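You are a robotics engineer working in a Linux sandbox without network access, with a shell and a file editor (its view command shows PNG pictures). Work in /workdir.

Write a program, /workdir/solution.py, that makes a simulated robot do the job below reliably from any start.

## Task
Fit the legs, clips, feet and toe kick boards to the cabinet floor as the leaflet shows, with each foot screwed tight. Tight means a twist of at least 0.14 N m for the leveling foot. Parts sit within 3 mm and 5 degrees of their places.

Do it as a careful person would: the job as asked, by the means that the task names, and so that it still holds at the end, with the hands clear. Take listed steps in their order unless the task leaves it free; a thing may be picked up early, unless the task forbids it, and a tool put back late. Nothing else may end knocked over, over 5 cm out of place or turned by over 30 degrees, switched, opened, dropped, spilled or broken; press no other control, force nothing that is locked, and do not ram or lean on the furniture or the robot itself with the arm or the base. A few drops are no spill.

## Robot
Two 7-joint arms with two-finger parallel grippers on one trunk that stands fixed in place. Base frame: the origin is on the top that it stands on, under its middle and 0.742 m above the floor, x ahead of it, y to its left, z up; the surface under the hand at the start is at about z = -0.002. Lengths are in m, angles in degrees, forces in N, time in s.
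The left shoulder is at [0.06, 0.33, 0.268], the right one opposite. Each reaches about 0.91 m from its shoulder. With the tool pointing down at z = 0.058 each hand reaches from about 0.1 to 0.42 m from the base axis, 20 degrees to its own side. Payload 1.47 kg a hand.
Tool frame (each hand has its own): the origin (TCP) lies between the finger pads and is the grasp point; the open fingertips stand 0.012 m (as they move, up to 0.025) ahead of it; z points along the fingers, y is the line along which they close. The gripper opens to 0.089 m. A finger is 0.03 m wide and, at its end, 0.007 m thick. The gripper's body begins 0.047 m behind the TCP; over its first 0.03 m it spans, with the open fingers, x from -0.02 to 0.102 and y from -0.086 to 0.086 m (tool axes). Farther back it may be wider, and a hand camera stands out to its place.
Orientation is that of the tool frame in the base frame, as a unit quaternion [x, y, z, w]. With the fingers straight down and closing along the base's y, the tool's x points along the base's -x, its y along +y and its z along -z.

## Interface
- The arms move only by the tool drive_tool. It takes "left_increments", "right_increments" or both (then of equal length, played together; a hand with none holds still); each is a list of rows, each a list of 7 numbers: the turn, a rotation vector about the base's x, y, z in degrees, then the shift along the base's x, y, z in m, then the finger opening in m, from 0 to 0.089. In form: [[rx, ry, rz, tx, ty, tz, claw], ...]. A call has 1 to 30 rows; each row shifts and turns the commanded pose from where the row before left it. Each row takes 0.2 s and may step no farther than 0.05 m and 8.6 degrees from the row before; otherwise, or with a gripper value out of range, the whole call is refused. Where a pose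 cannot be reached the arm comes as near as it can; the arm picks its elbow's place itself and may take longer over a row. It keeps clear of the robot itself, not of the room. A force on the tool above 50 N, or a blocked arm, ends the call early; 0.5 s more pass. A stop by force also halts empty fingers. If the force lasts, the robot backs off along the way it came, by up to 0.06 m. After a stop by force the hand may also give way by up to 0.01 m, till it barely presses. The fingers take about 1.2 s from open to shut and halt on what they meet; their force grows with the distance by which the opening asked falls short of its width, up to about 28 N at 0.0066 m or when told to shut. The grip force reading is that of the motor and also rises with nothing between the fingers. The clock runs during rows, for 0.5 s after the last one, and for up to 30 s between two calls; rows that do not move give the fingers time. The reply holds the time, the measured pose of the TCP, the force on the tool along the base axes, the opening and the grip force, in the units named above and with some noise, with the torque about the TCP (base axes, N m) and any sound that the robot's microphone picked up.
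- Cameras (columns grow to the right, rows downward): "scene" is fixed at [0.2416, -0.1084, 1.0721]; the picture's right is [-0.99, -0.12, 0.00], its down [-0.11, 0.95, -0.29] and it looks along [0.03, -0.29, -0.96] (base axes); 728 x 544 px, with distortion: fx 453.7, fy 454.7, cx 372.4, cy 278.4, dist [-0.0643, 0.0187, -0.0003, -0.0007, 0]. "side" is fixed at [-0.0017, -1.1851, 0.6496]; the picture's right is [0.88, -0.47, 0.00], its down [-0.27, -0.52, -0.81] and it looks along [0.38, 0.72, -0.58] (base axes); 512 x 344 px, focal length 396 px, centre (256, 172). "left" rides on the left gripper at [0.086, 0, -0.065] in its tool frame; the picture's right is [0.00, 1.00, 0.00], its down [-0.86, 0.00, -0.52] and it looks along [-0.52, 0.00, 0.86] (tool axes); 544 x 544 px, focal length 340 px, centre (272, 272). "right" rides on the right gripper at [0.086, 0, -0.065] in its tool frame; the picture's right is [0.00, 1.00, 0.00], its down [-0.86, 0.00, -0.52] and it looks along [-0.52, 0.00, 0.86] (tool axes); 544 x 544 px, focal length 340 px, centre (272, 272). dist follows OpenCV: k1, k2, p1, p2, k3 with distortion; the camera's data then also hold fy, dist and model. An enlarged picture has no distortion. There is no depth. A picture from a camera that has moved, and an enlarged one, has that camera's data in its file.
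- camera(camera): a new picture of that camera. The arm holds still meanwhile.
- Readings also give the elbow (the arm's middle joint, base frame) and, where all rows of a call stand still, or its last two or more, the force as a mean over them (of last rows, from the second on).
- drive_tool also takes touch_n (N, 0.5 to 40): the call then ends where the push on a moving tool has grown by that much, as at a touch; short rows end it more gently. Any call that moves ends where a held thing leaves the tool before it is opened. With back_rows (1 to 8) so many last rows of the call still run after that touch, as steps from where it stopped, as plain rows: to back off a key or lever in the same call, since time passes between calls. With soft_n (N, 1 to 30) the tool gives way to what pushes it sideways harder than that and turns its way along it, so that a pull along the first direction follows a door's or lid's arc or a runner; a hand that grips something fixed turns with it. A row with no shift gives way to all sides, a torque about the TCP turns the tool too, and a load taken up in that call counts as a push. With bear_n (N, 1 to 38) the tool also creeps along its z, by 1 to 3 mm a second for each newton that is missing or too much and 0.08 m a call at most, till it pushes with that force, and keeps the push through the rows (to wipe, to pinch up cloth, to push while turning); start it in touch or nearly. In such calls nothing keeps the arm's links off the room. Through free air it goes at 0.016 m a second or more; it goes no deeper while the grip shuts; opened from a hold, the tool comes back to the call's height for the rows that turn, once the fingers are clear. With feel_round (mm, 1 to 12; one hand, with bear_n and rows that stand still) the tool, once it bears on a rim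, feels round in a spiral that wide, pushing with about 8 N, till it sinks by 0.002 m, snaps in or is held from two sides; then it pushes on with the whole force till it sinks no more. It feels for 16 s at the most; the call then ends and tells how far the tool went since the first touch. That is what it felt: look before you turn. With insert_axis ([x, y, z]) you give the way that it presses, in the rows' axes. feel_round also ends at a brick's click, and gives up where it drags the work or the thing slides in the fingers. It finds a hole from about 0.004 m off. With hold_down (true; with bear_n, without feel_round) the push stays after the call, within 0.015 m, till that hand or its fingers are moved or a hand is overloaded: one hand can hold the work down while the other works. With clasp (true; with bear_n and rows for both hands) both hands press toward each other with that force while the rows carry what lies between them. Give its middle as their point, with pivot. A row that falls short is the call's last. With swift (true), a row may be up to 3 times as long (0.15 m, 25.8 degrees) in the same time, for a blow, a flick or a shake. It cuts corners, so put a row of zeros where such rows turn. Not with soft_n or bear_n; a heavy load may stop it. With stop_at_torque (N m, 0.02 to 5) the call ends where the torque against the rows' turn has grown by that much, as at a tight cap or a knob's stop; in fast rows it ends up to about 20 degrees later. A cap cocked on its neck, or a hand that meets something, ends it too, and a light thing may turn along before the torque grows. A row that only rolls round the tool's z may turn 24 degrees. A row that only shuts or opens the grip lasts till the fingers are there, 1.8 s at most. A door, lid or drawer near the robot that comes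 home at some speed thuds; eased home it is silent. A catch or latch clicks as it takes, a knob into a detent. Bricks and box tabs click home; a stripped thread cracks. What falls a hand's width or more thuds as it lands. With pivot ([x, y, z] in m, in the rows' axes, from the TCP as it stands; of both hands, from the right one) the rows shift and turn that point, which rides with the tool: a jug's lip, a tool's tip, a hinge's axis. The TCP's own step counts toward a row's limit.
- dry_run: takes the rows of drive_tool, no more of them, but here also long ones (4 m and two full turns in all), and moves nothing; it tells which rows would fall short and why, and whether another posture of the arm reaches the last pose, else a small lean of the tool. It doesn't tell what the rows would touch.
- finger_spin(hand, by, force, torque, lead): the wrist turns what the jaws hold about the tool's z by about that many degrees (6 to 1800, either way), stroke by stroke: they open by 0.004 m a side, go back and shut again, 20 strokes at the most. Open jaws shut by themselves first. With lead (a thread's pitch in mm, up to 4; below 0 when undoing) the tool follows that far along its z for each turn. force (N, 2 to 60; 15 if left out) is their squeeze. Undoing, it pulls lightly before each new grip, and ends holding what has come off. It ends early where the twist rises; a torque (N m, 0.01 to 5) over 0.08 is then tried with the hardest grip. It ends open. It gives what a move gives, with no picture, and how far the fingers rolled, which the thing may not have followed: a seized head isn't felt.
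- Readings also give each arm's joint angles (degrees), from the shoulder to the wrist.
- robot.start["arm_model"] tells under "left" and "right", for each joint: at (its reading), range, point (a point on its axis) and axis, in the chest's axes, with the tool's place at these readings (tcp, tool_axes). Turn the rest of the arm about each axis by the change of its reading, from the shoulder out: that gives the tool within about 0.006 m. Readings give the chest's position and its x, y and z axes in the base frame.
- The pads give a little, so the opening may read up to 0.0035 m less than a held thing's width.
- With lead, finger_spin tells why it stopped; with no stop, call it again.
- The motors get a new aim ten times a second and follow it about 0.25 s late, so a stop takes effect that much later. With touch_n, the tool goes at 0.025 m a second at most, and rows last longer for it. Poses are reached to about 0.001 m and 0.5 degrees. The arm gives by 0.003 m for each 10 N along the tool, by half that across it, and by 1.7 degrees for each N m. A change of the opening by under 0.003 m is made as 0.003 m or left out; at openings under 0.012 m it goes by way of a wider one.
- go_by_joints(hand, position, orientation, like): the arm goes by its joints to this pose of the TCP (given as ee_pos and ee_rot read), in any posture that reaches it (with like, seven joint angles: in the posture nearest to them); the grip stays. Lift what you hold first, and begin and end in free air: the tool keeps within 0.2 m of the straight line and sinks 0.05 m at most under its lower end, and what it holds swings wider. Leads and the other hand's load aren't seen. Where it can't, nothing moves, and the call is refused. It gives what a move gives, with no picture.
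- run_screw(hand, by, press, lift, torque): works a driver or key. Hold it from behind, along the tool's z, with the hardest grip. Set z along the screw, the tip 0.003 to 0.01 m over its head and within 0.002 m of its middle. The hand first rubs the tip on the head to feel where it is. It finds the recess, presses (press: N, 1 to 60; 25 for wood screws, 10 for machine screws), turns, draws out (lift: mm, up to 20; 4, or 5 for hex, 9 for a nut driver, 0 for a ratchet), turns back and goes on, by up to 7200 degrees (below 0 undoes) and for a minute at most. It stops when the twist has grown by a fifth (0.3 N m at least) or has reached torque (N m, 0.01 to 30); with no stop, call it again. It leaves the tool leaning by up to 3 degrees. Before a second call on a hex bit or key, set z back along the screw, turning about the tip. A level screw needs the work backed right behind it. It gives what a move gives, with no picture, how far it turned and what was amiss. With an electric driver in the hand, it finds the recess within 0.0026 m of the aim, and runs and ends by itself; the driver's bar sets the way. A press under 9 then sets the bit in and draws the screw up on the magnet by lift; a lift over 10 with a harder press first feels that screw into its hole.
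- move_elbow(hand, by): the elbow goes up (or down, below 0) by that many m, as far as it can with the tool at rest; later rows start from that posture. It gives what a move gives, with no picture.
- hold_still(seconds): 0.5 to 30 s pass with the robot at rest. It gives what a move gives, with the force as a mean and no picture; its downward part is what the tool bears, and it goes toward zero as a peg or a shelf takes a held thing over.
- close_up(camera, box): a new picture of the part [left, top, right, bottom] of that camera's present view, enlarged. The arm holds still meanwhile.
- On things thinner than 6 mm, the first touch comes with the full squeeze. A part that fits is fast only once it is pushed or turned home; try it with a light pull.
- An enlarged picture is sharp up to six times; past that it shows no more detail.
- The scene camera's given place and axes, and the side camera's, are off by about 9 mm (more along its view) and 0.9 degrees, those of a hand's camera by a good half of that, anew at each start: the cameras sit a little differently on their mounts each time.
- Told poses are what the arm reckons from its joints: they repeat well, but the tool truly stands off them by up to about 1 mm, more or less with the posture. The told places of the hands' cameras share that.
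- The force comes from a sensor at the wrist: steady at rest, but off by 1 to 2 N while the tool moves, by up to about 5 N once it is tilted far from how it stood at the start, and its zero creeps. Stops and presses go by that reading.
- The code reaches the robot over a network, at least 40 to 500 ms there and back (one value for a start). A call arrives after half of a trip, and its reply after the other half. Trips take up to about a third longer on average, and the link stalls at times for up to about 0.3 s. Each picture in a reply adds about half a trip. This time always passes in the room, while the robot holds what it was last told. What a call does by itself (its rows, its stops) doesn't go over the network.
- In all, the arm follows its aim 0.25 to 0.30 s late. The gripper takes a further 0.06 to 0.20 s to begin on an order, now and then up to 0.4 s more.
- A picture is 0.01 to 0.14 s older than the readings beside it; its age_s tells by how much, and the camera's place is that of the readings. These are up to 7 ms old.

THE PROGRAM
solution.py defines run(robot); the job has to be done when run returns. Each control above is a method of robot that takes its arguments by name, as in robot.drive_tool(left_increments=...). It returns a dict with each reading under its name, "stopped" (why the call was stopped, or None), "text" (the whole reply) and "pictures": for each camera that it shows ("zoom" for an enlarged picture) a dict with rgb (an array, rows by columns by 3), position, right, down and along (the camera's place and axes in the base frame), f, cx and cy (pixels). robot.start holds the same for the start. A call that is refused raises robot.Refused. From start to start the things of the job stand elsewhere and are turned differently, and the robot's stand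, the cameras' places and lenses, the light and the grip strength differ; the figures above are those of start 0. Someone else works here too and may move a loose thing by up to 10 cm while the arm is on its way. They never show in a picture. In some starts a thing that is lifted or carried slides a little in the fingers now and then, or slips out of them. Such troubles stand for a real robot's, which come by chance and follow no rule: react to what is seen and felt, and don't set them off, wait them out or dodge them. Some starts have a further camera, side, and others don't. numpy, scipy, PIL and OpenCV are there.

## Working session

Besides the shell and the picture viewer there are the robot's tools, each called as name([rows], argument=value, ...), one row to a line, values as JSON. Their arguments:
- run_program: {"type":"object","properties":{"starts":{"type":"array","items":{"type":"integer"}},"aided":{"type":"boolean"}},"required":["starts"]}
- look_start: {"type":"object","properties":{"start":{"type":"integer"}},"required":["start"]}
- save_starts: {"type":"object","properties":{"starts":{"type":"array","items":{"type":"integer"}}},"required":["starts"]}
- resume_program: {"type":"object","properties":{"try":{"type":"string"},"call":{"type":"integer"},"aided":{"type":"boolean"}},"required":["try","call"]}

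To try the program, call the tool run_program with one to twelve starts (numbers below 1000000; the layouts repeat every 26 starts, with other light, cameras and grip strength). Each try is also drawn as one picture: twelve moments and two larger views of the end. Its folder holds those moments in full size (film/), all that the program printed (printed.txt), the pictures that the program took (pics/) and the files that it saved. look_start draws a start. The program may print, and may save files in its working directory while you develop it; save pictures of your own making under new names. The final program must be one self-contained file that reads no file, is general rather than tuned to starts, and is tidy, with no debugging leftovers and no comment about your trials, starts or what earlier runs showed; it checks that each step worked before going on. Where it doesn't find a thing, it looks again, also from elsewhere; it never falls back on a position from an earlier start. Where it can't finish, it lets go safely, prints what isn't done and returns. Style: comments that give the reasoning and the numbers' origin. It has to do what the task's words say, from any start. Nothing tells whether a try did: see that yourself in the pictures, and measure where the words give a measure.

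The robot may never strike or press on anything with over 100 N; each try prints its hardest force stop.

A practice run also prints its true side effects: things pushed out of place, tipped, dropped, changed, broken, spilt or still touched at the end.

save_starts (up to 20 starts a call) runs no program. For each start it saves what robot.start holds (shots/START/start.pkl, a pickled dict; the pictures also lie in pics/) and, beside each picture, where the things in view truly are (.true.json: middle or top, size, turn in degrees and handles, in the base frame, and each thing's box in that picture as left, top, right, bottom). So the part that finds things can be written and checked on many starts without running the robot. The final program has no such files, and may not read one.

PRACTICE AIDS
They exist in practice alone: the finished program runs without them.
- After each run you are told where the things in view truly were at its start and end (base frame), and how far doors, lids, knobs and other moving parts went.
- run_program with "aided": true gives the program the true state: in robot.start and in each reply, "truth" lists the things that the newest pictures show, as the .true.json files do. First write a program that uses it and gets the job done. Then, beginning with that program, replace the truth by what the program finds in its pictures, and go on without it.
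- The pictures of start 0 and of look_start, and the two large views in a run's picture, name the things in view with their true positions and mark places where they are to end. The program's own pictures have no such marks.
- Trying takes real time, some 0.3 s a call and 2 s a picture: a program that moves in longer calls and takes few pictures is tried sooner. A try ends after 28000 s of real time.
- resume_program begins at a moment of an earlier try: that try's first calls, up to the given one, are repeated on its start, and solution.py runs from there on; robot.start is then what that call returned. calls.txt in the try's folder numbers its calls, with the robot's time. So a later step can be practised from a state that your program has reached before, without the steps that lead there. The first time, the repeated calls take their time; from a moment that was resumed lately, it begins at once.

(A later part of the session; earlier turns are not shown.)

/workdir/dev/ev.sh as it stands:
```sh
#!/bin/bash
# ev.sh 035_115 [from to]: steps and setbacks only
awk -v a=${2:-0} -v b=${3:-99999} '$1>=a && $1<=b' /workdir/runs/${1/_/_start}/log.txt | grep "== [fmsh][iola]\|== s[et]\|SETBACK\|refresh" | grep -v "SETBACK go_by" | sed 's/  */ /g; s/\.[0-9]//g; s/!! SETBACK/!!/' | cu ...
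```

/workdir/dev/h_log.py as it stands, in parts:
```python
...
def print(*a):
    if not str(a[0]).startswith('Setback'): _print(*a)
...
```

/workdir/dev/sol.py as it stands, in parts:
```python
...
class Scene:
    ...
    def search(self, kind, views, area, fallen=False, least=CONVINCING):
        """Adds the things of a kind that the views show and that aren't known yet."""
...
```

```bash
cd /workdir; cat src/50_motion.py src/30_parts.py
```

```text
# ---------------------------------------------------------------- moving

# The least clearances. The tool reaches a pose to 1 mm and things are located to about 1 mm; the
# elbow gets only to within some degrees of the posture asked; and the robot refuses to bring a
# hand any nearer to its own links.
HAND_ROOM, ARM_ROOM, SELF_ROOM = 2.5, 15.0, 12.0
TRAVEL_ROOM = 22.0  # Extra on long moves, which cut corners.
# The arms' columns as the robot reckons them, sized from where dry_run refuses to go.
COLUMNS = [cylinder(*size, 60, y) for y in (-330, 330)
           for size in ((116, 0, 300), (143, 34, 100), (126, 100, 160))]


def elbow_up(postures):
    """Postures with the elbow low, at the side or behind, are hard to get into and out of."""
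    return (np.abs(postures[:, 2]) < 70) & (postures[:, 1] > -80)


class Mover:
    """Moves the arms clear of the things in the scene; the robot itself doesn't."""

    def __init__(self, robot, scene):
        self.robot, self.scene = robot, scene
        self.arms = [Arm('right', -1), Arm('left', 1)]
        self.busy = self.arms[0]  # The one that moved last.
        self.random = np.random.default_rng(0)
        for arm in self.arms:
            arm.read(robot.start)

    def other(self, arm):
        return self.arms[arm is self.arms[0]]

    def call(self, control, **arguments):
        try:
            reply = getattr(self.robot, control)(**arguments)
        except self.robot.Refused as refusal:
            raise Refusal(f'{control} was refused: {refusal}') from None
        for arm in self.arms if 'left_ee_pos' in reply else ():
            arm.read(reply)
        for arm in self.arms:
            if arm.held and (arm.width < arm.grip.width / 2
                             or 'left the tool' in (reply.get('stopped') or '')):
                lost, arm.held = arm.held, None
                self.scene.things.remove(lost)
                raise Setback(f'a {lost.kind.name} slipped out of the fingers')
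            if arm.held:
                arm.held.pose = arm.tool @ inv(arm.grip.tool)
        return reply

    def drive(self, arm, *ends, pace=25.0, swing=8.0, **guards):
        """Straight tool moves through these poses, `pace` mm or `swing` degrees a row at most.
        Returns whether one of the guards (options of drive_tool) ended them."""
        rows = []
        for start, end in zip((arm.tool, *ends), ends):
            step = step_to(start, end)
            count = int(max(norm(step[:3]) / pace, norm(step[3:]) / swing) - 1e-6) + 1
            rows += [np.r_[step[3:] / count, step[:3] / count / 1000, arm.opening / 1000]] * count
        for i in range(0, len(rows), 30):
            increments = {f'{arm.name}_increments': np.round(rows[i:i + 30], 6).tolist()}
            stopped = self.call('drive_tool', **increments, **guards)['stopped']
            if stopped and not guards:
                raise Setback(stopped)
            if stopped:
                return True
        return False

    def rise(self, arm, height, **options):
        return self.drive(arm, shift(z=height) @ arm.tool, **options)

    def lift_clear(self, arm):
        """Goes straight up till the hand and its load are above all things on the table."""
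        height = self.scene.table + 150 - apply(arm.tool, arm.load()[:, :3])[:, 2].min()
        if self.room(arm, arm.joints, arm.load(), self.scene.unseen) < 0:
            height = max(height, 60)
        if height > 0:
            self.rise(arm, height, pace=12)

    def roll(self, arm, angle, **options):
        """Turns the tool about the upright through it, anticlockwise from above."""
        count = int(np.ceil(abs(angle) / options['swing']))
        return self.drive(arm, *[moved(arm.tool, [0, 0, 0, 0, 0, angle * (i + 1) / count])
                                 for i in range(count)], **options)

    def fingers(self, arm, opening):
        arm.opening = opening
        self.drive(arm, arm.tool)

    def room(self, arm, postures, balls, blocks, now=False):
        """For each posture, the clearance to spare with these balls in the hand. The other arm is
        taken as it stands `now`, or else as parked."""
        frames = arm.frames(postures)
        hand = apply(frames[:, 6], balls[:, :3]), balls[:, 3]
        other = self.other(arm)
        there = other.frames(other.joints if now else other.parked)
        other_balls = hand_balls(WIDEST)[::3]
        other_hand = apply(there[:, 6], other_balls[:, :3]), other_balls[:, 3]
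        links = arm.shells(frames, range(1, 6))
        wrist, shoulder = arm.shells(frames, (4, 5)), arm.shells(frames, (0, 1))
        own = np.min([clearance(*hand, COLUMNS),
                      ball_gap(*hand, *arm.shells(frames, range(1, 5))),
                      ball_gap(*wrist, *shoulder) - SELF_ROOM,
                      ball_gap(*hand, *other.shells(there)) - FAR / 2,
                      ball_gap(*links, *other.shells(there)) - FAR,
                      ball_gap(*links, *other_hand) - FAR], 0)
        return np.min([own - SELF_ROOM, clearance(*links, blocks) - ARM_ROOM,
                       clearance(*hand, blocks) - HAND_ROOM], 0)

    def room_to(self, arm, tool):
        """The clearance to spare at the end of a straight move from where the arm is."""
        path = arm.follow(arm.joints, tool)
        if path is None:
            return -FAR
        return self.room(arm, path[-1], hand_balls(arm.width), self.scene.obstacles(arm.held))[0]

    def gets_through(self, arm, posture, tools, balls, blocks):
        """Through how many of these poses straight moves get the tool, from this posture."""
        postures = [posture]
        for tool in tools:
            path = arm.follow(postures[-1], tool)
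            if path is None:
                break
            postures.append(path[-1])
        room = self.room(arm, postures, balls, blocks)
        return int(np.argmin(np.r_[room[1:] >= min(room[0], 0), False]))

    def reach(self, arm, poses, balls, blocks):
        """A joint path for a straight move from the first pose to the last, and the clearance that
        it has to spare; or None. It is worked out backward, since the end is the tight part."""
        postures = arm.postures(poses[-1])
        postures = postures[elbow_up(postures)]
        # With joints 3 and 5 near zero the elbow is highest and the wrist far from its stops.
        strain = (np.abs(postures) @ [0.05, 0, 0.3, 0, 0.1, 0, 0]
                  + np.maximum(np.abs(postures[:, [3, 6]]) - [172, 150], 0) @ [3, 1])
        for batch in np.array_split(np.argsort(strain), len(strain) // 50 + 1):
            room = self.room(arm, postures[batch], balls, blocks) if len(batch) else batch
            order = np.argsort(strain[batch] - 2 * np.minimum(room, TRAVEL_ROOM))
            for posture in postures[batch[order[room[order] >= 0]]][:20:4]:
                path = arm.follow(posture, poses[0])
                spare = -1 if path is None else self.room(arm, path, balls, blocks).min()
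                if (spare >= 0 and elbow_up(path).all()
                        and all(np.abs(path[-1] - each).max() > 15 for each in arm.refused)):
                    return path[::-1], spare
        return None

    def waypoints(self, arm, goal):
        """Random postures through which the way to `goal` may lead, all with the tool downward:
        some with the hand just above the straight line, and many with it higher up."""
        nodes = arm.joints + self.random.choice([0, 0.5, 1], (240, 1)) * (goal - arm.joints)
        nodes += (self.random.normal([0, -15, 0, -25, 0, 35, 0], [20, 20, 10, 25, 20, 25, 40],
                                     nodes.shape) * self.random.uniform(0.2, 1.2, (240, 1)))
        nodes = list(np.clip(nodes, LOWEST + 10, HIGHEST - 10))
        between = np.linspace(arm.joints, goal, 120)
        tools = arm.frames(between)[:, 6]
        tools[:, :3, 3] = self.random.normal(np.linspace(*tools[[0, -1], :3, 3], 120) + [0, 0, 40],
                                             [70, 70, 25])
        for near, tool in zip(between, tools) if arm.held else ():
            postures = arm.postures(tool)
            nodes += list(postures[np.argsort(norm(postures - near, axis=1))[:1]])
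        return np.array(nodes)[arm.frames(nodes)[:, 6, 2, 2] < -0.5]

    def route(self, arm, goal, straight):
        """The postures to pass on the way to `goal`: none if it may go `straight` and can, else the
        shortest clear chain of waypoints."""
        start, balls = arm.joints, arm.load()
        tools = arm.frames([start, goal])[:, 6]
        lowest = apply(tools, balls[:, :3])[..., 2].min()
        blocks = self.scene.skyline(arm.held, top=lowest - TRAVEL_ROOM)
        room = functools.partial(self.room, arm, balls=balls, blocks=blocks, now=True)
        ends = room([start, goal])

        def clear(a, b):
            way = np.linspace(a, b, int(np.abs(b - a).max() / 3) + 2)
            # A tight end is left gradually: a quarter mm more for each degree away from it.
            needed = [spare - 3 + np.abs(way - end).max(1) / 4
                      for end, spare in zip((start, goal), ends)]
            return (room(way) >= np.minimum(np.min(needed, 0), TRAVEL_ROOM)).all()

        if straight and clear(start, goal):
            return [goal]
        nodes = self.waypoints(arm, goal)
        nodes = np.vstack([start, goal, nodes[room(nodes) > min(TRAVEL_ROOM, ends.min() + 10)]])
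        # A stop on the way takes as long as 40 degrees of travel. A part is carried low, so that
        # it doesn't bounce far if it slips: each mm of extra height counts as a degree.
        costs = np.abs(nodes[:, None] - nodes).max(2) + 40
        if arm.held:
            costs += np.maximum(arm.frames(nodes)[:, 6, 2, 3] - tools[:, 2, 3].max(), 0)
        costs[0, 1] = costs[1, 0] = np.inf
        checked = set()
        while len(checked) < 400:
            before = dijkstra(costs, indices=1, return_predecessors=True)[1]
            chain = [0]
            while chain[-1] > 1 or len(chain) == 1:
                chain.append(before[chain[-1]])
            if chain[-1] < 0:
                break
            for a, b in zip(chain, chain[1:]):
                if (a, b) not in checked:
                    checked.add((a, b))
                    if not clear(nodes[a], nodes[b]):
                        costs[a, b] = costs[b, a] = np.inf
                        break
            else:
                return list(nodes[chain[1:]])
        return None

    def swing_through(self, arm, stops):
        """Goes by the joints through these postures; False if the robot refuses one."""
        while stops:
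            tools = arm.frames(np.linspace(arm.joints, stops[0], 9))[:, 6]
            way = tools[:, :3, 3]
            # go_by_joints takes another way if the tool strays 200 mm or sags 50 mm on this one,
            # and it carries nothing while a joint turns by much more than half a turn.
            strays = norm(np.cross(way - way[0], unit(way[-1] - way[0])), axis=1).max()
            if (strays > 150 or way[:, 2].min() < way[[0, -1], 2].min() - 35
                    or np.abs(stops[0] - arm.joints).max() > 180):
                stops.insert(0, (arm.joints + stops[0]) / 2)
                continue
            try:
                reply = self.call(
                    'go_by_joints', hand=arm.name, position=(way[-1] / 1000).tolist(),
                    orientation=Rotation.from_matrix(tools[-1, :3, :3]).as_quat().tolist(),
                    like=(stops.pop(0) * arm.signs).tolist())
            except Refusal:
                return False
            if reply['stopped']:
                raise Setback(reply['stopped'])
        return True

    def travel(self, arm, goal):
        """Brings an arm to a posture, with whatever its hand holds. An idle arm makes way."""
        if goal is not arm.parked and not self.other(arm).held:
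            self.park(self.other(arm))
        self.busy = arm
        for attempt in range(6):
            stops = self.route(arm, goal, straight=not attempt)
            if stops and self.swing_through(arm, stops):
                self.call('hold_still', seconds=0.5)  # The arm is not quite at rest yet.
                return
        arm.refused.append(goal)
        raise Refusal(f'the {arm.name} arm has no clear way')

    def park(self, arm):
        if apart(arm.tool, arm.frames(arm.parked)[0, 6]) > 20:
            self.travel(arm, arm.parked)
# ---------------------------------------------------------------- the things of the job

def edges_of(block, rounding=0.0, hollow=False):
    """Points on a block's edges: each with the normals of the two faces that meet there, the
    radius by which the edge is rounded, and whether it shows other than as an outline.
    Of a hollow, only the rim round its mouth is given."""
    x, y, z = np.eye(3)
    core = block.half - rounding
    rows = []
    if block.round:
        around = turn('z', np.linspace(0, 360, int(10 + block.half[0]), False))[:, :3, 0]
        for out, up in itertools.product(around, (z,) if hollow else (z, -z)):
            rows.append([*(out + up) * core, *(-out if hollow else out), *up, rounding, 1])
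        if not hollow:
            for a, b, height in itertools.product((x, -x), (y, -y), (-0.6, -0.2, 0.2, 0.6)):
                rows.append([*z * core * height, *a, *b, block.half[0], 0])
    else:
        for a, b in itertools.combinations((x, -x, y, -y, -z, z), 2):
            along = np.cross(a, b) * core
            if along.any() and (b is z or not hollow):
                count = int(1.7 * norm(along) ** 0.5)
                for share in (2 * np.arange(count) + 1) / count - 1:
                    rows.append([*(a + b) * core + 0.93 * share * along,
                                 *(-a if hollow else a), *b, rounding, 1])
    rows = np.array(rows)
    rotation = block.pose[:3, :3].T
    return np.c_[apply(block.pose, rows[:, :3]), rows[:, 3:6] @ rotation,
                 rows[:, 6:9] @ rotation, rows[:, 9:]]


def square_ring(outer, inner, low, high):
    wall = box((outer - inner) / 2, outer, low, high, (outer + inner) / 4)
    return [wall.at(turn('z', angle)) for angle in (0, 90, 180, 270)]


def tilted(angles, spins):
    """Tilts by these angles to all sides, of a thing that is alike after 1 / spins of a turn."""
    return [turn('y', angle) @ turn('z', side)
            for angle in angles for side in range(0, 360 // spins, 45)]


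class Kind:
    """The shape and looks of one kind of thing.

    colour: its main one.  colours: that of each block.  marks: points on it, by colour.
    rests: the ways it can lie, as turns from upright.
    tilts: the same for when it leans; the search finds it from 20 degrees off one of these.
    spins: how many turns about its z leave it alike.  twins: moves that leave it nearly alike.
    flips: the half turns among those that only a detail tells apart.
    """

    def __init__(self, name, count, colour, blocks, edges, holes=(), marks=None, colours=(),
                 rests=(), tilts=(), spins=1, twins=(), flips=()):
        self.name, self.count, self.colour, self.blocks = name, count, colour, blocks
        self.colours = colours or [colour] * len(blocks)
        self.spins, self.twins, self.flips = spins, [*twins, *flips], flips
        edges = np.vstack(edges)
        # Where one block carries on another's face there is no edge to be seen.
        beside = edges[:, :3] + (edges[:, 9:10] + 0.6) * edges[:, 3:6] - 0.3 * edges[:, 6:9]
        self.edges = np.vstack([edges[self.distance(beside) > 0],
                                *[edges_of(hole, hollow=True) for hole in holes]])
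        self.skin = np.vstack([edges_of(block)[:, :3] for block in blocks])
        low, high = self.skin.min(0), self.skin.max(0)
        self.middle, self.size = (low + high) / 2, (high - low).max()
        self.rests = [self.resting(rest) for rest in (np.eye(4), *rests)]
        self.layings = [self.resting(rest) for rest in (np.eye(4), *rests) if not rest[2, 3]]
        self.leanings = self.layings + [self.resting(tilt) for tilt in tilts]
        self.grain = max(3.0, self.size / 55)  # The step of the coarse search.
        points = np.random.default_rng(0).uniform(low - 2, high + 2, (9000, 3))
        for hole in holes:
            points = points[(hole.distance(points) > 2) | (not hole.round)]
        points = points[np.abs(self.distance(points) - 1) < 1][:400]
        self.marks = {key: self.on_surface(np.array(at, float))
                      for key, at in {colour: points, **(marks or {})}.items()}

    def distance(self, points):
        return np.min([block.distance(points) for block in self.blocks], 0)

    def on_surface(self, points):
        """The points brought to the surface along the slope of the distance, and its normals."""
        depth = self.distance(points)[:, None]
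        normals = unit(self.distance(points[:, None] + 0.01 * np.eye(3)) - depth)
        return points - depth * normals, normals

    def resting(self, rotation):
        """Its pose when turned like this on a table, with its middle over the origin."""
        x, y, _ = rotation[:3, :3] @ self.middle
        return shift(-x, -y, -(self.skin @ rotation[2, :3]).min()) @ rotation

    def outline(self, pose, eye):
        """The edge points that show from the eye, and the way out across each edge."""
        eye = apply(inv(pose), eye)[0]
        centres, a, b, radii, creases = np.split(self.edges, [3, 6, 9, 10], 1)
        sight = unit(eye - centres)
        faces = sum((normal * sight).sum(1, keepdims=True) > 0 for normal in (a, b))
        across = unit(np.cross(np.cross(a, b), sight))
        across *= np.sign((across * (a + b)).sum(1, keepdims=True) + 1e-9)
        out = np.where(faces == 1, across, unit(a + b))
        points = centres + radii * out
        hidden = self.hides(np.vstack([points + out, centres + (radii + 0.7) * (a + b) * creases]),
                            eye).reshape(2, -1).all(0)
        shows = ((faces == 1) | (faces * creases == 2))[:, 0] & ~hidden
        return apply(pose, points[shows]), across[shows] @ pose[:3, :3].T

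    def tops(self, colour, pose, eye):
        """The marks that show from the eye. Side faces mirror the green mat, which spoils all
        colours but gold, so the other marks have to face up."""
        points, normals = self.marks[colour]
        eye = apply(inv(pose), eye)[0]
        toward = unit(eye - points) if colour == 'gold' else pose[2, :3]
        points = (points + 0.5 * normals)[(normals * toward).sum(1) > 0.4]
        return apply(pose, points[~self.hides(points, eye)])

    def hides(self, points, eye):
        return np.any([block.hides(points, eye, 0.2) for block in self.blocks], 0)

    def balls(self, pose):
        return np.c_[apply(pose, self.skin[::2]), np.zeros(len(self.skin[::2]))]


# The sizes are the parts' own; the details were measured in close-ups. Each kind's frame is under
# its middle when it stands upright; the clip's is under the middle of its square.
SOCKETS = [shift(x, y, 21) for x in (-90, 90) for y in (-52.3, 52.3)]
EYE = 33.0  # From the middle of a clip's square to its eye, along x.
PIN = 16.0  # From a board's mid-plane to its pins, along y.


def make_floor():
    panel, plate, socket = box(260, 230, 0, 18), box(68, 50, -3, 0), box(42, 42, 0, 18)
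    screws = [cylinder(7, 0, 1, x).at(place) for place in SOCKETS for x in (-28, 28)]
    blocks = [panel, *[block.at(place) for place in SOCKETS for block in (plate, socket)]]
    marks = {'wood': list(itertools.product((-120, -30, 30, 120), (-105, 0, 105), [18])),
             'black': [place[:3, 3] + [x, y, 0] for place in SOCKETS
                       for x in (-28, 28) for y in (-15, 15)]}
    return Kind('cabinet floor', 1, 'wood', blocks, [edges_of(block) for block in blocks], screws,
                marks, ['wood'] + ['black'] * 8, spins=2)


def make_leg():
    bar = box(30, 30, 0, 85)
    return Kind('leg', 4, 'grey', [bar], [edges_of(bar, 1.5)],
                holes=[cylinder(19.5, 84, 85), cylinder(16.5, 60, 84.6)],
                rests=[turn('y', 90)], tilts=tilted((25, 50, 72), 4), spins=4,
                flips=[shift(z=85) @ turn('y', 180)])


def make_clip():
    neck, eye = box(8, 10, 0, 14, 23), cylinder(15.6, 0, 14, EYE)
    edges = [edges_of(block) for block in (box(40.2, 40.2, 0, 14), neck, eye)]
    flip = shift(z=14) @ turn('x', 180)
    holes = [hole.at(side) for side in (np.eye(4), flip)
             for hole in (box(31.2, 31.2, 0, 14), cylinder(8.2, 0, 13.6, EYE))]
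    return Kind('clip', 4, 'white', [*square_ring(40.2, 31.2, 0, 14), neck, eye], edges, holes,
                rests=[turn('y', -90), turn('x', 90), turn('x', -90)], tilts=tilted((30, 62), 1))


def make_foot():
    head, stem, tip = cylinder(43.8, 22.5, 35), cylinder(14.6, 3, 22.5), cylinder(9, 0, 3)
    # It can also lie on rim and tip, stand on its rim like a wheel, or lie on its head.
    return Kind('foot', 4, 'black', [head, stem, tip], [edges_of(head, 1), edges_of(stem, 1)],
                rests=[shift(z=5), turn('y', 51), turn('y', 90), turn('y', 180)],
                tilts=tilted((25, 120, 150), 24), spins=24, flips=[shift(z=57.5) @ turn('y', 180)])


def make_board():
    plank = box(260, 12, 0, 90)
    brackets = [box(10, 14.5, 38, 42, x, 13.25) for x in (-90, 90)]
    pins = [cylinder(6, 21, 38, x, PIN) for x in (-90, 90)]
    marks = {'steel': [(x, 14, 42) for x in (-90, 90)] + [(x, PIN + 3, 31) for x in (-90, 90)],
             'gold': [(x, -6, 78) for x in range(-100, 101, 50)]}
    flips = [shift(z=45) @ turn(axis, 180) @ shift(z=-45) for axis in 'zyx']
    # It can also stand in its stand, lie on its striped face, or lie on its pins and top edge.
    return Kind('board', 2, 'black', [plank, *brackets, *pins],
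                [edges_of(block) for block in (plank, *brackets)], marks=marks,
                rests=[shift(z=5), turn('x', 90), turn('x', -106.8)],
                tilts=turn('x', [25, -25, 50, -50, 70, -70, -90, 110, -125]),
                twins=[shift(12), shift(-12)], flips=flips)


def make_holder():
    bar = box(44, 260, 0, 26)
    holes = [cylinder(18, 5, 26, 0, y) for y in (-108, -36, 36, 108)]
    return Kind('foot holder', 1, 'wood', [bar], [edges_of(bar)], holes, spins=2,
                twins=[shift(y=72), shift(y=-72)])


def make_stand():
    rails = [box(150, 15, 0, 17, 0, y) for y in (-14.5, 14.5)]
    return Kind('board stand', 2, 'wood', rails, [edges_of(rail) for rail in rails], spins=2)


def make_leaflet():
    slope = shift(y=-95.5, z=1) @ turn('x', -30)
    base, sheet = box(420, 193, 0, 3), box(420, 2, 0, 304).at(slope)
    ribs = [box(4, 96 - y, 0, 1.6 * (y + 96), x, (96 + y) / 2)
            for x in (-140, 140) for y in (-50, 0, 30)]
    # Only the base and the sheet's margin are sure to be free of print.
    margin = [(x, -2, z) for x in both(204) for z in range(60, 300, 40)]
    margin += [(x, -2, 297) for x in range(-160, 161, 40)]
    blank = [*itertools.product(both(0, 100, 195), (30, 80), [4]), *apply(slope, margin)]
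    # Ribs and print look like its ends, so it is tried all along its length, in steps a fit spans.
    twins = [turn('z', a) @ shift(x) for x in both(0, 28, 56, 84, 112, 0) for a in (0, 180)]
    return Kind('leaflet', 4, 'paper', [base, sheet, *ribs], [edges_of(base), edges_of(sheet)],
                marks={'paper': blank}, twins=twins)


FLOOR, LEG, CLIP, FOOT, BOARD = make_floor(), make_leg(), make_clip(), make_foot(), make_board()
HOLDER, STAND, LEAFLET = make_holder(), make_stand(), make_leaflet()
STEM = Kind('stem', 4, 'black', FOOT.blocks, [edges_of(FOOT.blocks[1], 1)])  # That of a foot.

# Where the leaflet puts each part, in the cabinet floor's frame and in the leaflet's order: the
# clips lie on the sockets with their eyes to the long edges, and the boards' pins drop into these.
SEATS = {LEG: SOCKETS,
         CLIP: [place @ shift(z=18) @ turn('z', 90 * np.sign(place[1, 3])) for place in SOCKETS],
         FOOT: [place @ shift(z=65) for place in SOCKETS],
         BOARD: [turn('z', side) @ shift(0, -52.3 - EYE - PIN, 18) for side in (0, 180)]}
# How far above its seat each part meets the mouth of socket, leg or eye.
ENTRY = {LEG: 18, CLIP: 67, FOOT: 20, BOARD: 14}


class Thing:
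    def __init__(self, kind, pose):
        self.kind, self.pose = kind, pose
        self.seat = None  # Once it is set in: its place in the cabinet floor's frame.
        self.home = False  # Whether it was felt to be right down, or tight.
        self.missed = False  # Whether a look from above has failed to show it.
        self.sure = 0.0  # The evidence that it is the way round that it is taken to be.
        self.tries = []  # The arms and grips that were used on it, so that others get a turn.

    def blocks(self):
        return [block.at(self.pose) for block in self.kind.blocks]

    def middle(self):
        return apply(self.pose, self.kind.middle)[0]
```

```bash
cd /workdir; for s in 355 356; do echo "=== $s"; bash dev/ev.sh 056_$s | tail -42; tail -5 runs/056_start$s/printed.txt | cut -c1-200; done
```

```text
=== 355
176 == fit_part right leg[214 -46 -0|11 t0] g0 [-90 -52 21|0 t0]
184 !! a leg slipped out of the fingers
198 refresh 4 views; gone new leg[208 -29 14|28 t90]
205 == move_aside right leg[419 -79 14|160 t90] g11 [87 -108 14|0 t90]
221 == set_down right [87 -108 14|0 t90]
227 == fit_part right leg[87 -108 14|0 t90] g8 [-90 -52 21|0 t0]
236 !! a leg slipped out of the fingers
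250 refresh 4 views; gone new leg[182 -110 14|37 t90]
255 == fit_part right leg[97 -110 14|-142 t90] g8 [-90 -52 21|0 t0]
270 == set_in right [404 -342 20|84 t0]
276 == move_aside right leg[208 -29 14|-20 t90] g11 [147 1 14|0 t90]
287 == set_down right [147 1 14|0 t90]
293 == fit_part right leg[147 1 14|0 t90] g8 [90 -52 21|0 t0]
309 == set_in right [225 -325 20|84 t0]
315 == fit_part right clip[366 -705 -0|-83 t0] g0 [-90 52 39|90 t0]
329 == set_in right [394 -446 38|-95 t0]
337 == fit_part right clip[264 -778 -0|-8 t0] g0 [-90 -52 39|-90 t0]
345 !! a clip slipped out of the fingers
360 refresh 4 views; gone new clip[254 -781 -0|-2 t0]
360 == fit_part right clip[447 -754 -0|-101 t0] g0 [-90 -52 39|-90 t0]
376 == set_in right [404 -342 38|84 t0]
384 == fit_part right clip[292 -712 -0|83 t0] g3 [90 52 39|90 t0]
399 == set_in right [215 -428 38|-95 t0]
407 == fit_part right clip[254 -781 -0|-2 t0] g3 [90 -52 39|-90 t0]
421 == set_in right [225 -324 38|84 t0]
429 == fit_part right foot[56 -461 -0|11 t0] g2 [-90 52 86|0 t0]
440 !! FORCED DROP foot [218 -516 213|-37 t3]
442 !! a foot slipped out of the fingers
455 refresh 4 views; gone new foot[263 -471 55|-168 t3]
455 == move_aside right foot[263 -471 55|-168 t3] g88 [122 -118 21|0 t90]
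459 !! a foot is not where it was
471 refresh 4 views; gone new
471 == move_aside right foot[263 -471 55|-169 t3] g88 [122 -118 21|0 t90]
481 !! FORCED DROP foot [263 -471 195|-124 t3]
483 !! a foot slipped out of the fingers
496 refresh 4 views; gone new foot[248 -453 20|-65 t51]
496 == fit_part right foot[248 -453 20|-65 t51] g4 [-90 52 86|0 t0]
507 !! FORCED DROP foot [349 -454 173|-16 t33]
509 !! a foot slipped out of the fingers
522 refresh 4 views; gone new foot[370 -500 0|-112 t15]
522 == move_aside right foot[370 -500 0|-112 t15] g8 [89 -548 -0|0 t0]
526 !! a foot is not where it was
Not fitted: foot (4 of them), board (2 of them).
=== 356
91 == fit_part left leg[413 274 -6|5 t0] g0 [90 -52 21|0 t0]
104 !! a leg slipped out of the fingers
119 refresh 4 views; gone new leg[424 286 8|-173 t90]
126 == fit_part left leg[208 293 -6|-8 t0] g2 [90 -52 21|0 t0]
144 == set_in left [342 96 14|97 t0]
150 == fit_part left leg[308 321 -6|1 t0] g0 [90 52 21|0 t0]
163 == set_in left [238 84 14|96 t0]
170 == fit_part left leg[170 346 -6|38 t0] g7 [-90 -52 21|0 t0]
186 == set_in left [363 -82 14|96 t0]
192 == move_aside right leg[424 286 8|-173 t90] g52 [350 309 8|90 t90]
210 !! a leg slipped out of the fingers
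221 refresh 3 views; gone new leg[353 306 8|-72 t90]
227 == move_aside left leg[353 306 8|-72 t90] g11 [310 299 8|90 t90]
236 !! a leg slipped out of the fingers
249 refresh 4 views; gone new leg[347 303 8|119 t90]
253 == fit_part left leg[347 303 8|119 t90] g10 [-90 52 21|0 t0]
260 !! a leg is not where it was
273 refresh 4 views; gone leg[347 305 8|120 t90] new leg[260 -92 31|96 t1]
273 == move_aside left leg[260 -92 31|96 t1] g0 [310 341 -6|0 t0]
276 !! a leg is not where it was
289 refresh 4 views; gone leg[260 -92 31|96 t1] new
337 refresh 19 views; gone new leg[431 377 8|59 t90]
343 == fit_part left leg[431 377 8|59 t90] g10 [-90 52 21|0 t0]
348 !! the arm fell short of its aim
Not fitted: leg (1 of them), clip (4 of them), foot (4 of them), board (2 of them).
```

```bash
cd /workdir; for s in 357 358 359 362; do echo "=== $s"; W=120 bash dev/ev.sh 056_$s | grep -n "" | awk '/DROP|slipped/{f=1} f' | grep -v "set_in\|fit_part [a-z]* \(leg\|clip\)" | cut -d: -f2- | head -48; tail -1 runs/056_start$s/printed.txt | cut -c1-200; done
```

```text
=== 357
333 !! FORCED DROP foot [249 -496 186|1 t0]
335 !! a foot slipped out of the fingers
348 refresh 4 views; gone new foot[252 -497 -8|11 t0]
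348 == fit_part right foot[336 -564 -3|11 t0] g0 [-90 -52 86|0 t0]
359 !! FORCED DROP foot [347 -391 203|-70 t1]
361 !! a foot slipped out of the fingers
374 refresh 4 views; gone new foot[368 -468 -4|-74 t51]
374 == fit_part right foot[3 -650 -8|11 t0] g0 [-90 -52 86|0 t0]
385 !! FORCED DROP foot [325 -414 207|73 t0]
387 !! a foot slipped out of the fingers
400 refresh 4 views; gone new foot[322 -400 -4|171 t51]
400 == slide right foot[322 -400 -4|171 t51] g-1 [365 -443 -4|171 t51]
424 refresh 4 views; gone foot[365 -442 -4|169 t51] new foot[324 -403 -4|-162 t51]
424 == fit_part right foot[242 -636 -8|11 t0] g0 [-90 -52 86|0 t0]
444 == finish right foot[325 -337 86|84 t0] g0 [-90 -52 86|0 t0]
489 == fit_part right foot[252 -497 -8|11 t0] g0 [-90 52 86|0 t0]
507 == finish right foot[222 -328 89|84 t0] g0 [-90 52 86|0 t0]
565 == slide right foot[368 -468 -4|-74 t51] g-1 [360 -439 -4|-74 t51]
588 refresh 4 views; gone foot[359 -438 -4|-71 t51] new foot[372 -464 -4|-112 t51]
588 == fit_part right foot[372 -464 -4|-112 t51] g0 [90 -52 86|0 t0]
609 == finish right foot[342 -158 89|85 t0] g0 [90 -52 86|0 t0]
666 == slide right foot[325 -403 -4|-163 t51] g-1 [376 -433 -4|-163 t51]
690 refresh 4 views; gone foot[378 -434 -4|-164 t51] new foot[325 -396 -4|-175 t51]
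690 == slide right foot[325 -396 -4|-175 t51] g-1 [355 -448 -4|-175 t51]
713 refresh 4 views; gone foot[355 -444 -4|-177 t51] new foot[325 -395 -4|-153 t51]
713 == slide right foot[325 -395 -4|-153 t51] g-1 [336 -406 -4|-153 t51]
720 !! the hand met something on its way down
734 refresh 4 views; gone new
734 == slide right foot[325 -395 -4|-152 t51] g-1 [332 -408 -4|-152 t51]
742 !! the hand met something on its way down
756 refresh 4 views; gone new
756 == slide right foot[325 -395 -4|-151 t51] g-1 [332 -408 -4|-151 t51]
764 !! the hand met something on its way down
778 refresh 4 views; gone new
778 == slide right foot[325 -395 -4|-151 t51] g-1 [332 -408 -4|-151 t51]
786 !! the hand met something on its way down
800 refresh 4 views; gone new
800 == slide right foot[325 -395 -4|-151 t51] g-1 [332 -408 -4|-151 t51]
808 !! the hand met something on its way down
Not fitted: foot (1 of them), board (2 of them).
=== 358
287 !! FORCED DROP foot [365 -210 181|167 t8]
289 !! a foot slipped out of the fingers
302 refresh 4 views; gone new foot[374 -221 27|-180 t0]
302 == fit_part right foot[231 -525 -7|11 t0] g0 [-90 -52 86|0 t0]
321 == finish right foot[382 -149 90|89 t0] g0 [-90 -52 86|0 t0]
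365 == fit_part right foot[346 -415 -7|11 t0] g0 [-90 52 86|0 t0]
384 == finish right foot[278 -148 87|89 t0] g0 [-90 52 86|0 t0]
429 == move_aside right foot[374 -221 27|-180 t0] g96 [120 -107 27|180 t0]
435 !! a foot is not where it was
448 refresh 4 views; gone new
448 == move_aside right foot[375 -221 27|-180 t0] g96 [120 -107 27|180 t0]
458 !! FORCED DROP foot [266 -134 178|106 t2]
460 !! a foot slipped out of the fingers
473 refresh 4 views; gone new foot[194 -1 -4|-91 t51]
473 == slide right foot[339 -314 14|93 t90] g-1 [324 -318 14|93 t90]
479 !! a foot is not where it was
493 refresh 4 views; gone new
493 == slide right foot[338 -314 14|-55 t90] g-1 [324 -318 14|-55 t90]
516 refresh 4 views; gone foot[325 -317 14|-55 t90] new foot[336 -315 14|-78 t90]
516 == move_aside right foot[336 -315 14|-78 t90] g86 [143 102 -4|180 t51]
526 !! FORCED DROP foot [211 56 151|171 t57]
528 !! a foot slipped out of the fingers
542 refresh 4 views; gone new foot[125 28 27|-168 t0]
542 == move_aside left foot[125 28 27|-168 t0] g88 [112 102 14|0 t90]
555 !! a foot slipped out of the fingers
Not fitted: foot (2 of them), board (2 of them).
=== 359
358 !! FORCED DROP foot [170 -436 194|-80 t24]
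360 !! a foot slipped out of the fingers
373 refresh 4 views; gone new foot[162 -464 2|-85 t51]
373 == move_aside right foot[384 -637 2|87 t51] g17 [76 -582 2|0 t51]
385 == set_down right [76 -582 2|0 t51]
391 == fit_part right foot[76 -582 2|180 t51] g3 [90 52 86|0 t0]
400 !! FORCED DROP foot [161 -519 168|59 t37]
402 !! a foot slipped out of the fingers
415 refresh 4 views; gone new foot[287 -478 2|141 t51]
415 == move_aside right foot[208 -631 2|76 t51] g26 [76 -582 2|0 t51]
428 == set_down right [76 -582 2|0 t51]
434 == fit_part right foot[76 -582 2|0 t51] g3 [90 52 86|0 t0]
443 !! FORCED DROP foot [221 -375 227|126 t0]
445 !! a foot slipped out of the fingers
458 refresh 4 views; gone leg[221 -372 20|173 t0] clip[220 -372 38|-97 t0] new foot[221 -372 96|173 t0]S
508 refresh 19 views; gone new
520 refresh 4 views; gone new clip[221 -372 38|-97 t0]S
533 refresh 4 views; gone new
533 !! no leg can be found and reached
548 refresh 4 views; gone new
599 refresh 19 views; gone foot[220 -372 96|173 t0] clip[221 -372 38|-97 t0] new foot[220 -372 96|173 t0]S
611 refresh 4 views; gone new
625 refresh 4 views; gone new leg[385 566 14|5 t90]
643 refresh 4 views; gone new clip[-71 -532 65|34 t81]
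650 == move_aside left leg[300 569 14|-174 t90] g8 [350 -22 -0|0 t0]
654 !! a leg is not where it was
667 refresh 4 views; gone leg[300 569 14|-174 t90] new leg[222 -365 25|173 t0]S
667 !! no leg can be found and reached
679 refresh 4 views; gone new
679 !! no leg can be found and reached
691 refresh 4 views; gone new
691 !! no leg can be found and reached
Not fitted: leg (1 of them), clip (1 of them), foot (3 of them), board (2 of them).
=== 362
125 !! a leg slipped out of the fingers
138 refresh 4 views; gone new leg[314 14 13|49 t90]
181 == move_aside right leg[314 14 13|49 t90] g11 [137 32 13|0 t90]
193 == set_down right [137 32 13|0 t90]
199 == move_aside right leg[137 32 13|0 t90] g8 [180 32 -1|0 t0]
209 !! FORCED DROP leg [180 47 143|14 t14]
211 !! a leg slipped out of the fingers
224 refresh 4 views; gone new leg[187 12 13|88 t90]
240 == move_aside right leg[187 12 13|88 t90] g12 [300 2 13|135 t90]
256 == set_down right [300 2 13|135 t90]
262 == move_aside right leg[300 2 13|-108 t90] g11 [157 42 13|0 t90]
273 == set_down right [157 42 13|0 t90]
279 == move_aside right leg[157 42 13|0 t90] g8 [210 42 -1|0 t0]
288 !! a leg slipped out of the fingers
302 refresh 4 views; gone new leg[250 43 13|29 t90]
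306 == move_aside right leg[165 44 13|-151 t90] g8 [210 42 -1|0 t0]
315 !! a leg slipped out of the fingers
329 refresh 4 views; gone new leg[264 37 13|-167 t90]
336 == move_aside right leg[183 61 13|12 t90] g8 [230 42 -1|0 t0]
355 == set_down right [230 42 -1|0 t0]
433 !! FORCED DROP clip [365 -260 184|1 t0]
435 !! a clip slipped out of the fingers
448 refresh 4 views; gone new clip[374 -274 16|8 t0]
448 == move_aside right clip[374 -274 16|8 t0] g72 [369 2 -1|0 t0]
461 == set_down right [369 2 -1|0 t0]
515 == fit_part right foot[9 -503 -1|11 t0] g1 [-90 -52 86|0 t0]
526 !! FORCED DROP foot [136 -551 174|-175 t1]
528 !! a foot slipped out of the fingers
541 refresh 4 views; gone new foot[89 -413 33|-180 t0]
541 == fit_part right foot[230 -769 -1|11 t0] g0 [-90 -52 86|0 t0]
562 == finish right foot[385 -393 96|94 t0] g0 [-90 -52 86|0 t0]
606 == fit_part right foot[236 -600 3|11 t0] g0 [-90 52 86|0 t0]
626 == finish right foot[282 -402 97|94 t0] g0 [-90 52 86|0 t0]
667 == move_aside right foot[323 -583 2|86 t51] g17 [76 -527 2|0 t51]
678 == set_down right [76 -527 2|0 t51]
684 == fit_part right foot[76 -527 2|180 t51] g9 [90 -52 86|0 t0]
703 == finish right foot[370 -214 95|94 t0] g0 [90 -52 86|0 t0]
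766 !! no foot can be found and reached
778 refresh 4 views; gone new foot[106 -383 56|-168 t0]
778 !! no foot can be found and reached
790 refresh 4 views; gone new
841 refresh 19 views; gone new foot[88 -415 33|180 t0]
841 !! no foot can be found and reached
853 refresh 4 views; gone new foot[88 -416 33|-168 t0]
853 !! no foot can be found and reached
865 refresh 4 views; gone new foot[88 -416 33|-168 t0]
865 !! no foot can be found and reached
Not fitted: foot (1 of them), board (2 of them).
```

```bash
cd /workdir; cat > dev/t_slips.py <<'EOF'
import glob,re,collections,sys
C=collections.defaultdict(lambda:[0,0]); per=collections.Counter(); n=0
for f in sorted(glob.glob('runs/0*/log.txt')):
    r=int(f[5:8])
    if r<int(sys.argv[1]): continue
    cur=None; forced=False; k=0
    for l in open(f):
        m=re.search(r'== (fit_part|move_aside|hand_over) \w+ (\w+)\[(.*?)\|.*?t\s*([-\d.]+)\] g(-?\d+)',l)
        if m:
            kind=m.group(2); t=float(m.group(4)); g=int(m.group(5))
            cur=(kind,'lying' if t>20 else 'up', g if kind=='leg' and t>20 else ('stem' if kind=='foot' and g>=88 else '')); C[cur][0]+=1; forced=False
        elif 'FORCED DROP' in l: forced=True
        elif 'SETBACK' in l and 'slipped out' in l and cur and not forced:
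            C[cur][1]+=1; cur=None; k+=1
    per[k]+=1
for k in sorted(C,key=str): print(k,C[k])
print(sorted(per.items()))
EOF
python3 dev/t_slips.py 44; W=130 bash dev/ev.sh 056_360 | sed -n '1,60p' | grep -v set_in
```

```text
('board', 'lying', '') [37, 1]
('board', 'up', '') [196, 8]
('clip', 'lying', '') [13, 0]
('clip', 'up', '') [429, 13]
('foot', 'lying', '') [118, 4]
('foot', 'lying', 'stem') [9, 0]
('foot', 'up', '') [297, 7]
('foot', 'up', 'stem') [20, 1]
('leg', 'lying', 10) [5, 0]
('leg', 'lying', 11) [42, 2]
('leg', 'lying', 12) [5, 0]
('leg', 'lying', 13) [12, 0]
('leg', 'lying', 14) [11, 0]
('leg', 'lying', 15) [2, 0]
('leg', 'lying', 21) [9, 0]
('leg', 'lying', 27) [1, 0]
('leg', 'lying', 52) [1, 1]
('leg', 'lying', 61) [1, 0]
('leg', 'lying', 62) [2, 0]
('leg', 'lying', 7) [2, 0]
('leg', 'lying', 8) [38, 4]
('leg', 'up', '') [393, 24]
[(0, 52), (1, 24), (2, 9), (3, 5), (4, 2)]
90 == fit_part left leg[321 210 -9|26 t0] g0 [90 52 21|0 t0]
114 == fit_part right leg[71 -82 -9|81 t0] g0 [90 -52 21|0 t0]
140 == fit_part left leg[253 223 -9|-8 t0] g0 [-90 52 21|0 t0]
153 !! FORCED DROP leg [270 141 159|-0 t2]
155 !! a leg slipped out of the fingers
168 refresh 4 views; gone new leg[286 143 5|10 t90]
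184 == fit_part left leg[453 18 -9|49 t0] g0 [-90 52 21|0 t0]
206 == move_aside right leg[286 143 5|10 t90] g62 [362 234 5|180 t90]
225 == set_down right [362 234 5|180 t90]
231 == move_aside left leg[362 234 5|90 t90] g11 [207 204 5|0 t90]
248 == set_down left [207 204 5|0 t90]
254 == move_aside left leg[207 204 5|0 t90] g11 [310 194 5|135 t90]
265 == set_down left [310 194 5|135 t90]
271 == move_aside right leg[310 194 5|135 t90] g11 [402 244 5|180 t90]
288 == set_down right [402 244 5|180 t90]
294 == move_aside right leg[402 244 5|180 t90] g11 [237 224 5|0 t90]
306 == set_down right [237 224 5|0 t90]
312 == move_aside right leg[237 224 5|0 t90] g13 [402 244 5|180 t90]
324 == set_down right [402 244 5|180 t90]
330 == move_aside right leg[402 244 5|180 t90] g13 [237 224 5|0 t90]
342 == set_down right [237 224 5|0 t90]
348 == move_aside right leg[237 224 5|0 t90] g14 [402 244 5|180 t90]
361 == set_down right [402 244 5|180 t90]
367 == move_aside right leg[402 244 5|-63 t90] g14 [237 224 5|0 t90]
379 == set_down right [237 224 5|0 t90]
385 == move_aside left leg[237 224 5|116 t90] g21 [402 244 5|180 t90]
402 == set_down left [402 244 5|180 t90]
408 !! no leg can be found and reached
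420 refresh 4 views; gone new leg[401 243 5|-105 t90]
424 == move_aside left leg[401 243 5|-105 t90] g11 [237 224 5|0 t90]
436 == set_down left [237 224 5|0 t90]
442 == move_aside left leg[237 224 5|0 t90] g11 [402 244 5|180 t90]
454 == set_down left [402 244 5|180 t90]
460 == move_aside right leg[402 244 5|180 t90] g11 [237 224 5|0 t90]
478 == set_down right [237 224 5|0 t90]
484 == move_aside right leg[237 224 5|0 t90] g11 [402 244 5|180 t90]
496 == set_down right [402 244 5|180 t90]
502 == move_aside right leg[402 244 5|180 t90] g13 [237 224 5|0 t90]
514 == set_down right [237 224 5|0 t90]
520 == move_aside right leg[237 224 5|0 t90] g13 [402 244 5|180 t90]
532 == set_down right [402 244 5|180 t90]
538 == move_aside right leg[402 244 5|180 t90] g14 [237 224 5|0 t90]
550 == set_down right [237 224 5|0 t90]
556 == move_aside right leg[237 224 5|116 t90] g14 [402 244 5|180 t90]
568 == set_down right [402 244 5|180 t90]
574 == move_aside left leg[402 244 5|-63 t90] g21 [237 224 5|0 t90]
591 == set_down left [237 224 5|0 t90]
597 == move_aside left leg[237 224 5|0 t90] g21 [402 244 5|180 t90]
609 == set_down left [402 244 5|180 t90]
615 !! no leg can be found and reached
627 refresh 4 views; gone new leg[402 244 5|-10 t90]
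631 == move_aside left leg[402 244 5|-10 t90] g11 [237 224 5|0 t90]
643 == set_down left [237 224 5|0 t90]
649 == move_aside left leg[237 224 5|0 t90] g11 [402 244 5|180 t90]
661 == set_down left [402 244 5|180 t90]
667 == move_aside right leg[402 244 5|180 t90] g11 [237 224 5|0 t90]
684 == set_down right [237 224 5|0 t90]
```

```bash
cd /workdir; cat dev/t_stuck.py; cat src/20_arm.py | sed -n 1,75p
```

```text
import sys; sys.path.insert(0,'/workdir/dev')
from t_plan import *
def restore(run,n=None):
    S,M,P=setup(run); V=pickle.load(open(f'/workdir/runs/{run}/views.pkl','rb')); r=V[-1] if n is None else next(v for v in V if v['n']>=n)
    S.things=[Thing(KK[a],p) for a,p,s in r['things']]; S.floor=S.things[0]
    for t,(a,p,s),h in zip(S.things,r['things'],r['home']):
        t.home=h
        if s: t.seat=min(SEATS[t.kind],key=lambda q:norm((S.floor.pose@q)[:2,3]-p[:2,3]))
    return S,M,P
def why(S,M,P,t):
    k=t.kind; R=[]
    for i,g in enumerate(GRIPS[k]):
        for sp in np.arange(0,360,360/k.spins):
            T=t.pose@turn('z',sp)@g.tool; b=g.balls(); c=apply(T[None],b[:,:3])
            if abs(T[2,1])>.14 or T[2,2]>-.5: continue
            a1=clearance(c,b[:,3],COLUMNS)[0]-SELF_ROOM; a2=clearance(c,b[:,3],S.obstacles(t))[0]-HAND_ROOM
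            o=min((o for o in S.things if o is not t),key=lambda o:clearance(c,b[:,3],o.blocks())[0])
            rr=[max(M.room(a,p,b,S.obstacles(t))) if len(p:=a.postures(T)) else -99 for a in M.arms] if min(a1,a2)>-15 else [-99,-99]
            R.append((max(rr),i,sp,a1,a2,rr,o.kind.name))
    for r in sorted(R,reverse=True)[:6]: g=GRIPS[k][r[1]]; print('g%d spin %d col %.1f blocks %.1f'%r[1:5],r[6],np.round(r[5],1),'fits',g.fits,'w',g.width,g.tool[:3,3],g.tool[:3,2])
    print([(a.name,[i for i,q in enumerate(GRIPS[k]) if q is g]) for a,g in P.takes(t,t.pose,GRIPS[k])])
    for f in P.direct,P.detour,P.towing,P.clearing:
        t0=time.time(); p=f(t); print(f.__name__,'%.0fs'%(time.time()-t0),p and (p.thing.kind.name,p.arm.name,p.goal[:3,3],p.goal[2,:3]))
if __name__=='__main__':
    S,M,P=restore(sys.argv[1],int(sys.argv[4]) if len(sys.argv)>4 else None); x,y=map(int,sys.argv[2:4])
    why(S,M,P,min(S.things[1:],key=lambda t:norm(t.middle()[:2]-[x,y])))
# ---------------------------------------------------------------- the robot's build

# From each joint to the next, the last to the TCP; the joints turn about z and y by turns.
# These and the ranges (less a few degrees) are those of robot.start["arm_model"]. Joint 6 stays
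# above zero, though: at -12 the wrist is singular, and the robot carries nothing through there.
LINKS = np.array([[0, 0, 0], [0, 0, 0], [0, 0, 293], [52.5, 0, 0], [-77.5, 0, 342.5],
                  [0, 0, 0], [-76, 0, 247]])
LOWEST = np.array([-172, -112, -172, 0, -172, 2, -172])
HIGHEST = np.array([172, 114, 172, 181, 172, 174, 172])
WIDEST = 89.0


def rod(start, end, radius):
    """Balls (x, y, z, radius) that fill a rod with round ends."""
    count = int(norm(np.subtract(end, start)) / radius + 1.99)
    return np.c_[np.linspace(start, end, count), np.full(count, radius)]


# The shell round each joint's frame, sized from pictures of the arms.
SHELLS = [np.vstack(rods) for rods in (
    [rod((0, 0, -230), (0, 0, 0), 51)],
    [rod((0, 35, 0), (0, 70, 0), 48), rod((0, 70, 37), (0, 70, 110), 48),
     rod((0, 35, 140), (0, 0, 160), 48)],
    [rod((0, 0, -95), (0, 0, -55), 46), rod((26, 0, -27), (52, 0, 0), 46)],
    [rod((0, -70, 0), (-77, -68, 60), 45), rod((-77, -33, 75), (-77, 0, 90), 44),
     rod((-77, 0, 125), (-77, 0, 190), 44)],
    [rod((0, -35, -140), (0, -70, -110), 32), rod((0, -72, -85), (0, -75, -30), 32),
     rod((0, -60, 0), (0, 20, 0), 43)],
    [rod((-38, 0, 0), (-76, 0, -10), 41), rod((-76, 0, 20), (-76, 0, 110), 41)])]


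def fingertip(opening):
    """How far the fingertips stand ahead of the TCP: they swing on 54.7 mm links."""
    return np.sqrt(54.7 ** 2 - (opening / 2 - 9.5) ** 2) - 30


def hand_balls(opening):
    """The gripper as balls in the tool frame, sized from the task's text and from pictures."""
    half, tip = opening / 2, fingertip(opening)
    swing = np.arcsin((half - 9.5) / 54.7) + np.radians(22)
    knuckle = np.array([0, np.sin(swing), np.cos(swing)])
    finger = [rod((-11.5, half + 3.5, tip - 3.5), (11.5, half + 3.5, tip - 3.5), 4)]
    finger += [rod((-9, half + 6.5, tip - back), (9, half + 6.5, tip - back), 7)
               for back in (14, 24, 34)]
    finger += [rod((-6, half + 11, tip - 48), (6, half + 11, tip - 48), 9),
               rod((0, half + 21, tip - 58), (0, 35, -94) + 50 * knuckle, 10),
               rod((0, 35, -94) + 38 * knuckle, (0, 35, -94) + 26 * knuckle, 10)]
    body = [rod((x, -38, -62), (x, 38, -62), 16) for x in (-9, 9)]
    body += [rod((0, -24, -85), (0, 24, -85), 30), rod((0, -20, -120), (0, 20, -120), 32),
             rod((-36, 0, -92), (-36, 0, -106), 22), rod((0, -44, -162), (0, 44, -162), 14),
             rod((39, 0, -121), (78, 0, -93), 9), rod((26, 0, -66), (62, 0, -74), 19),
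             [[95, 0, -81, 24]]]
    return np.vstack([np.vstack(finger), np.vstack(finger) * [1, -1, 1, 1], *body])


def ball_gap(a, a_radii, b, b_radii):
    """The least gap between two sets of balls, for each of several postures."""
    squares = ((a ** 2).sum(2)[:, :, None] + (b ** 2).sum(2)[:, None]
               - 2 * a @ b.transpose(0, 2, 1))
    return (np.sqrt(np.abs(squares)) - a_radii[:, None] - b_radii).min((1, 2))


class Arm:
    """One arm: its kinematics, and what it was last told."""

    def __init__(self, name, side):
        self.name, self.side = name, side
        self.shoulder = np.array([60, 330 * side, 268.0])
        # Both arms are built alike, but the left one reads its roll joints the other way round.
        self.signs = np.array([-side, 1, -side, 1, -side, 1, -side])
        self.parked = np.array([95.0 * side, -20, 0, 115, 0, 85, 0])  # High up, out to its side.
        self.opening = WIDEST
        self.held = self.grip = None  # What it holds, and how.
        self.refused = []  # Postures to which the robot found no way.
```

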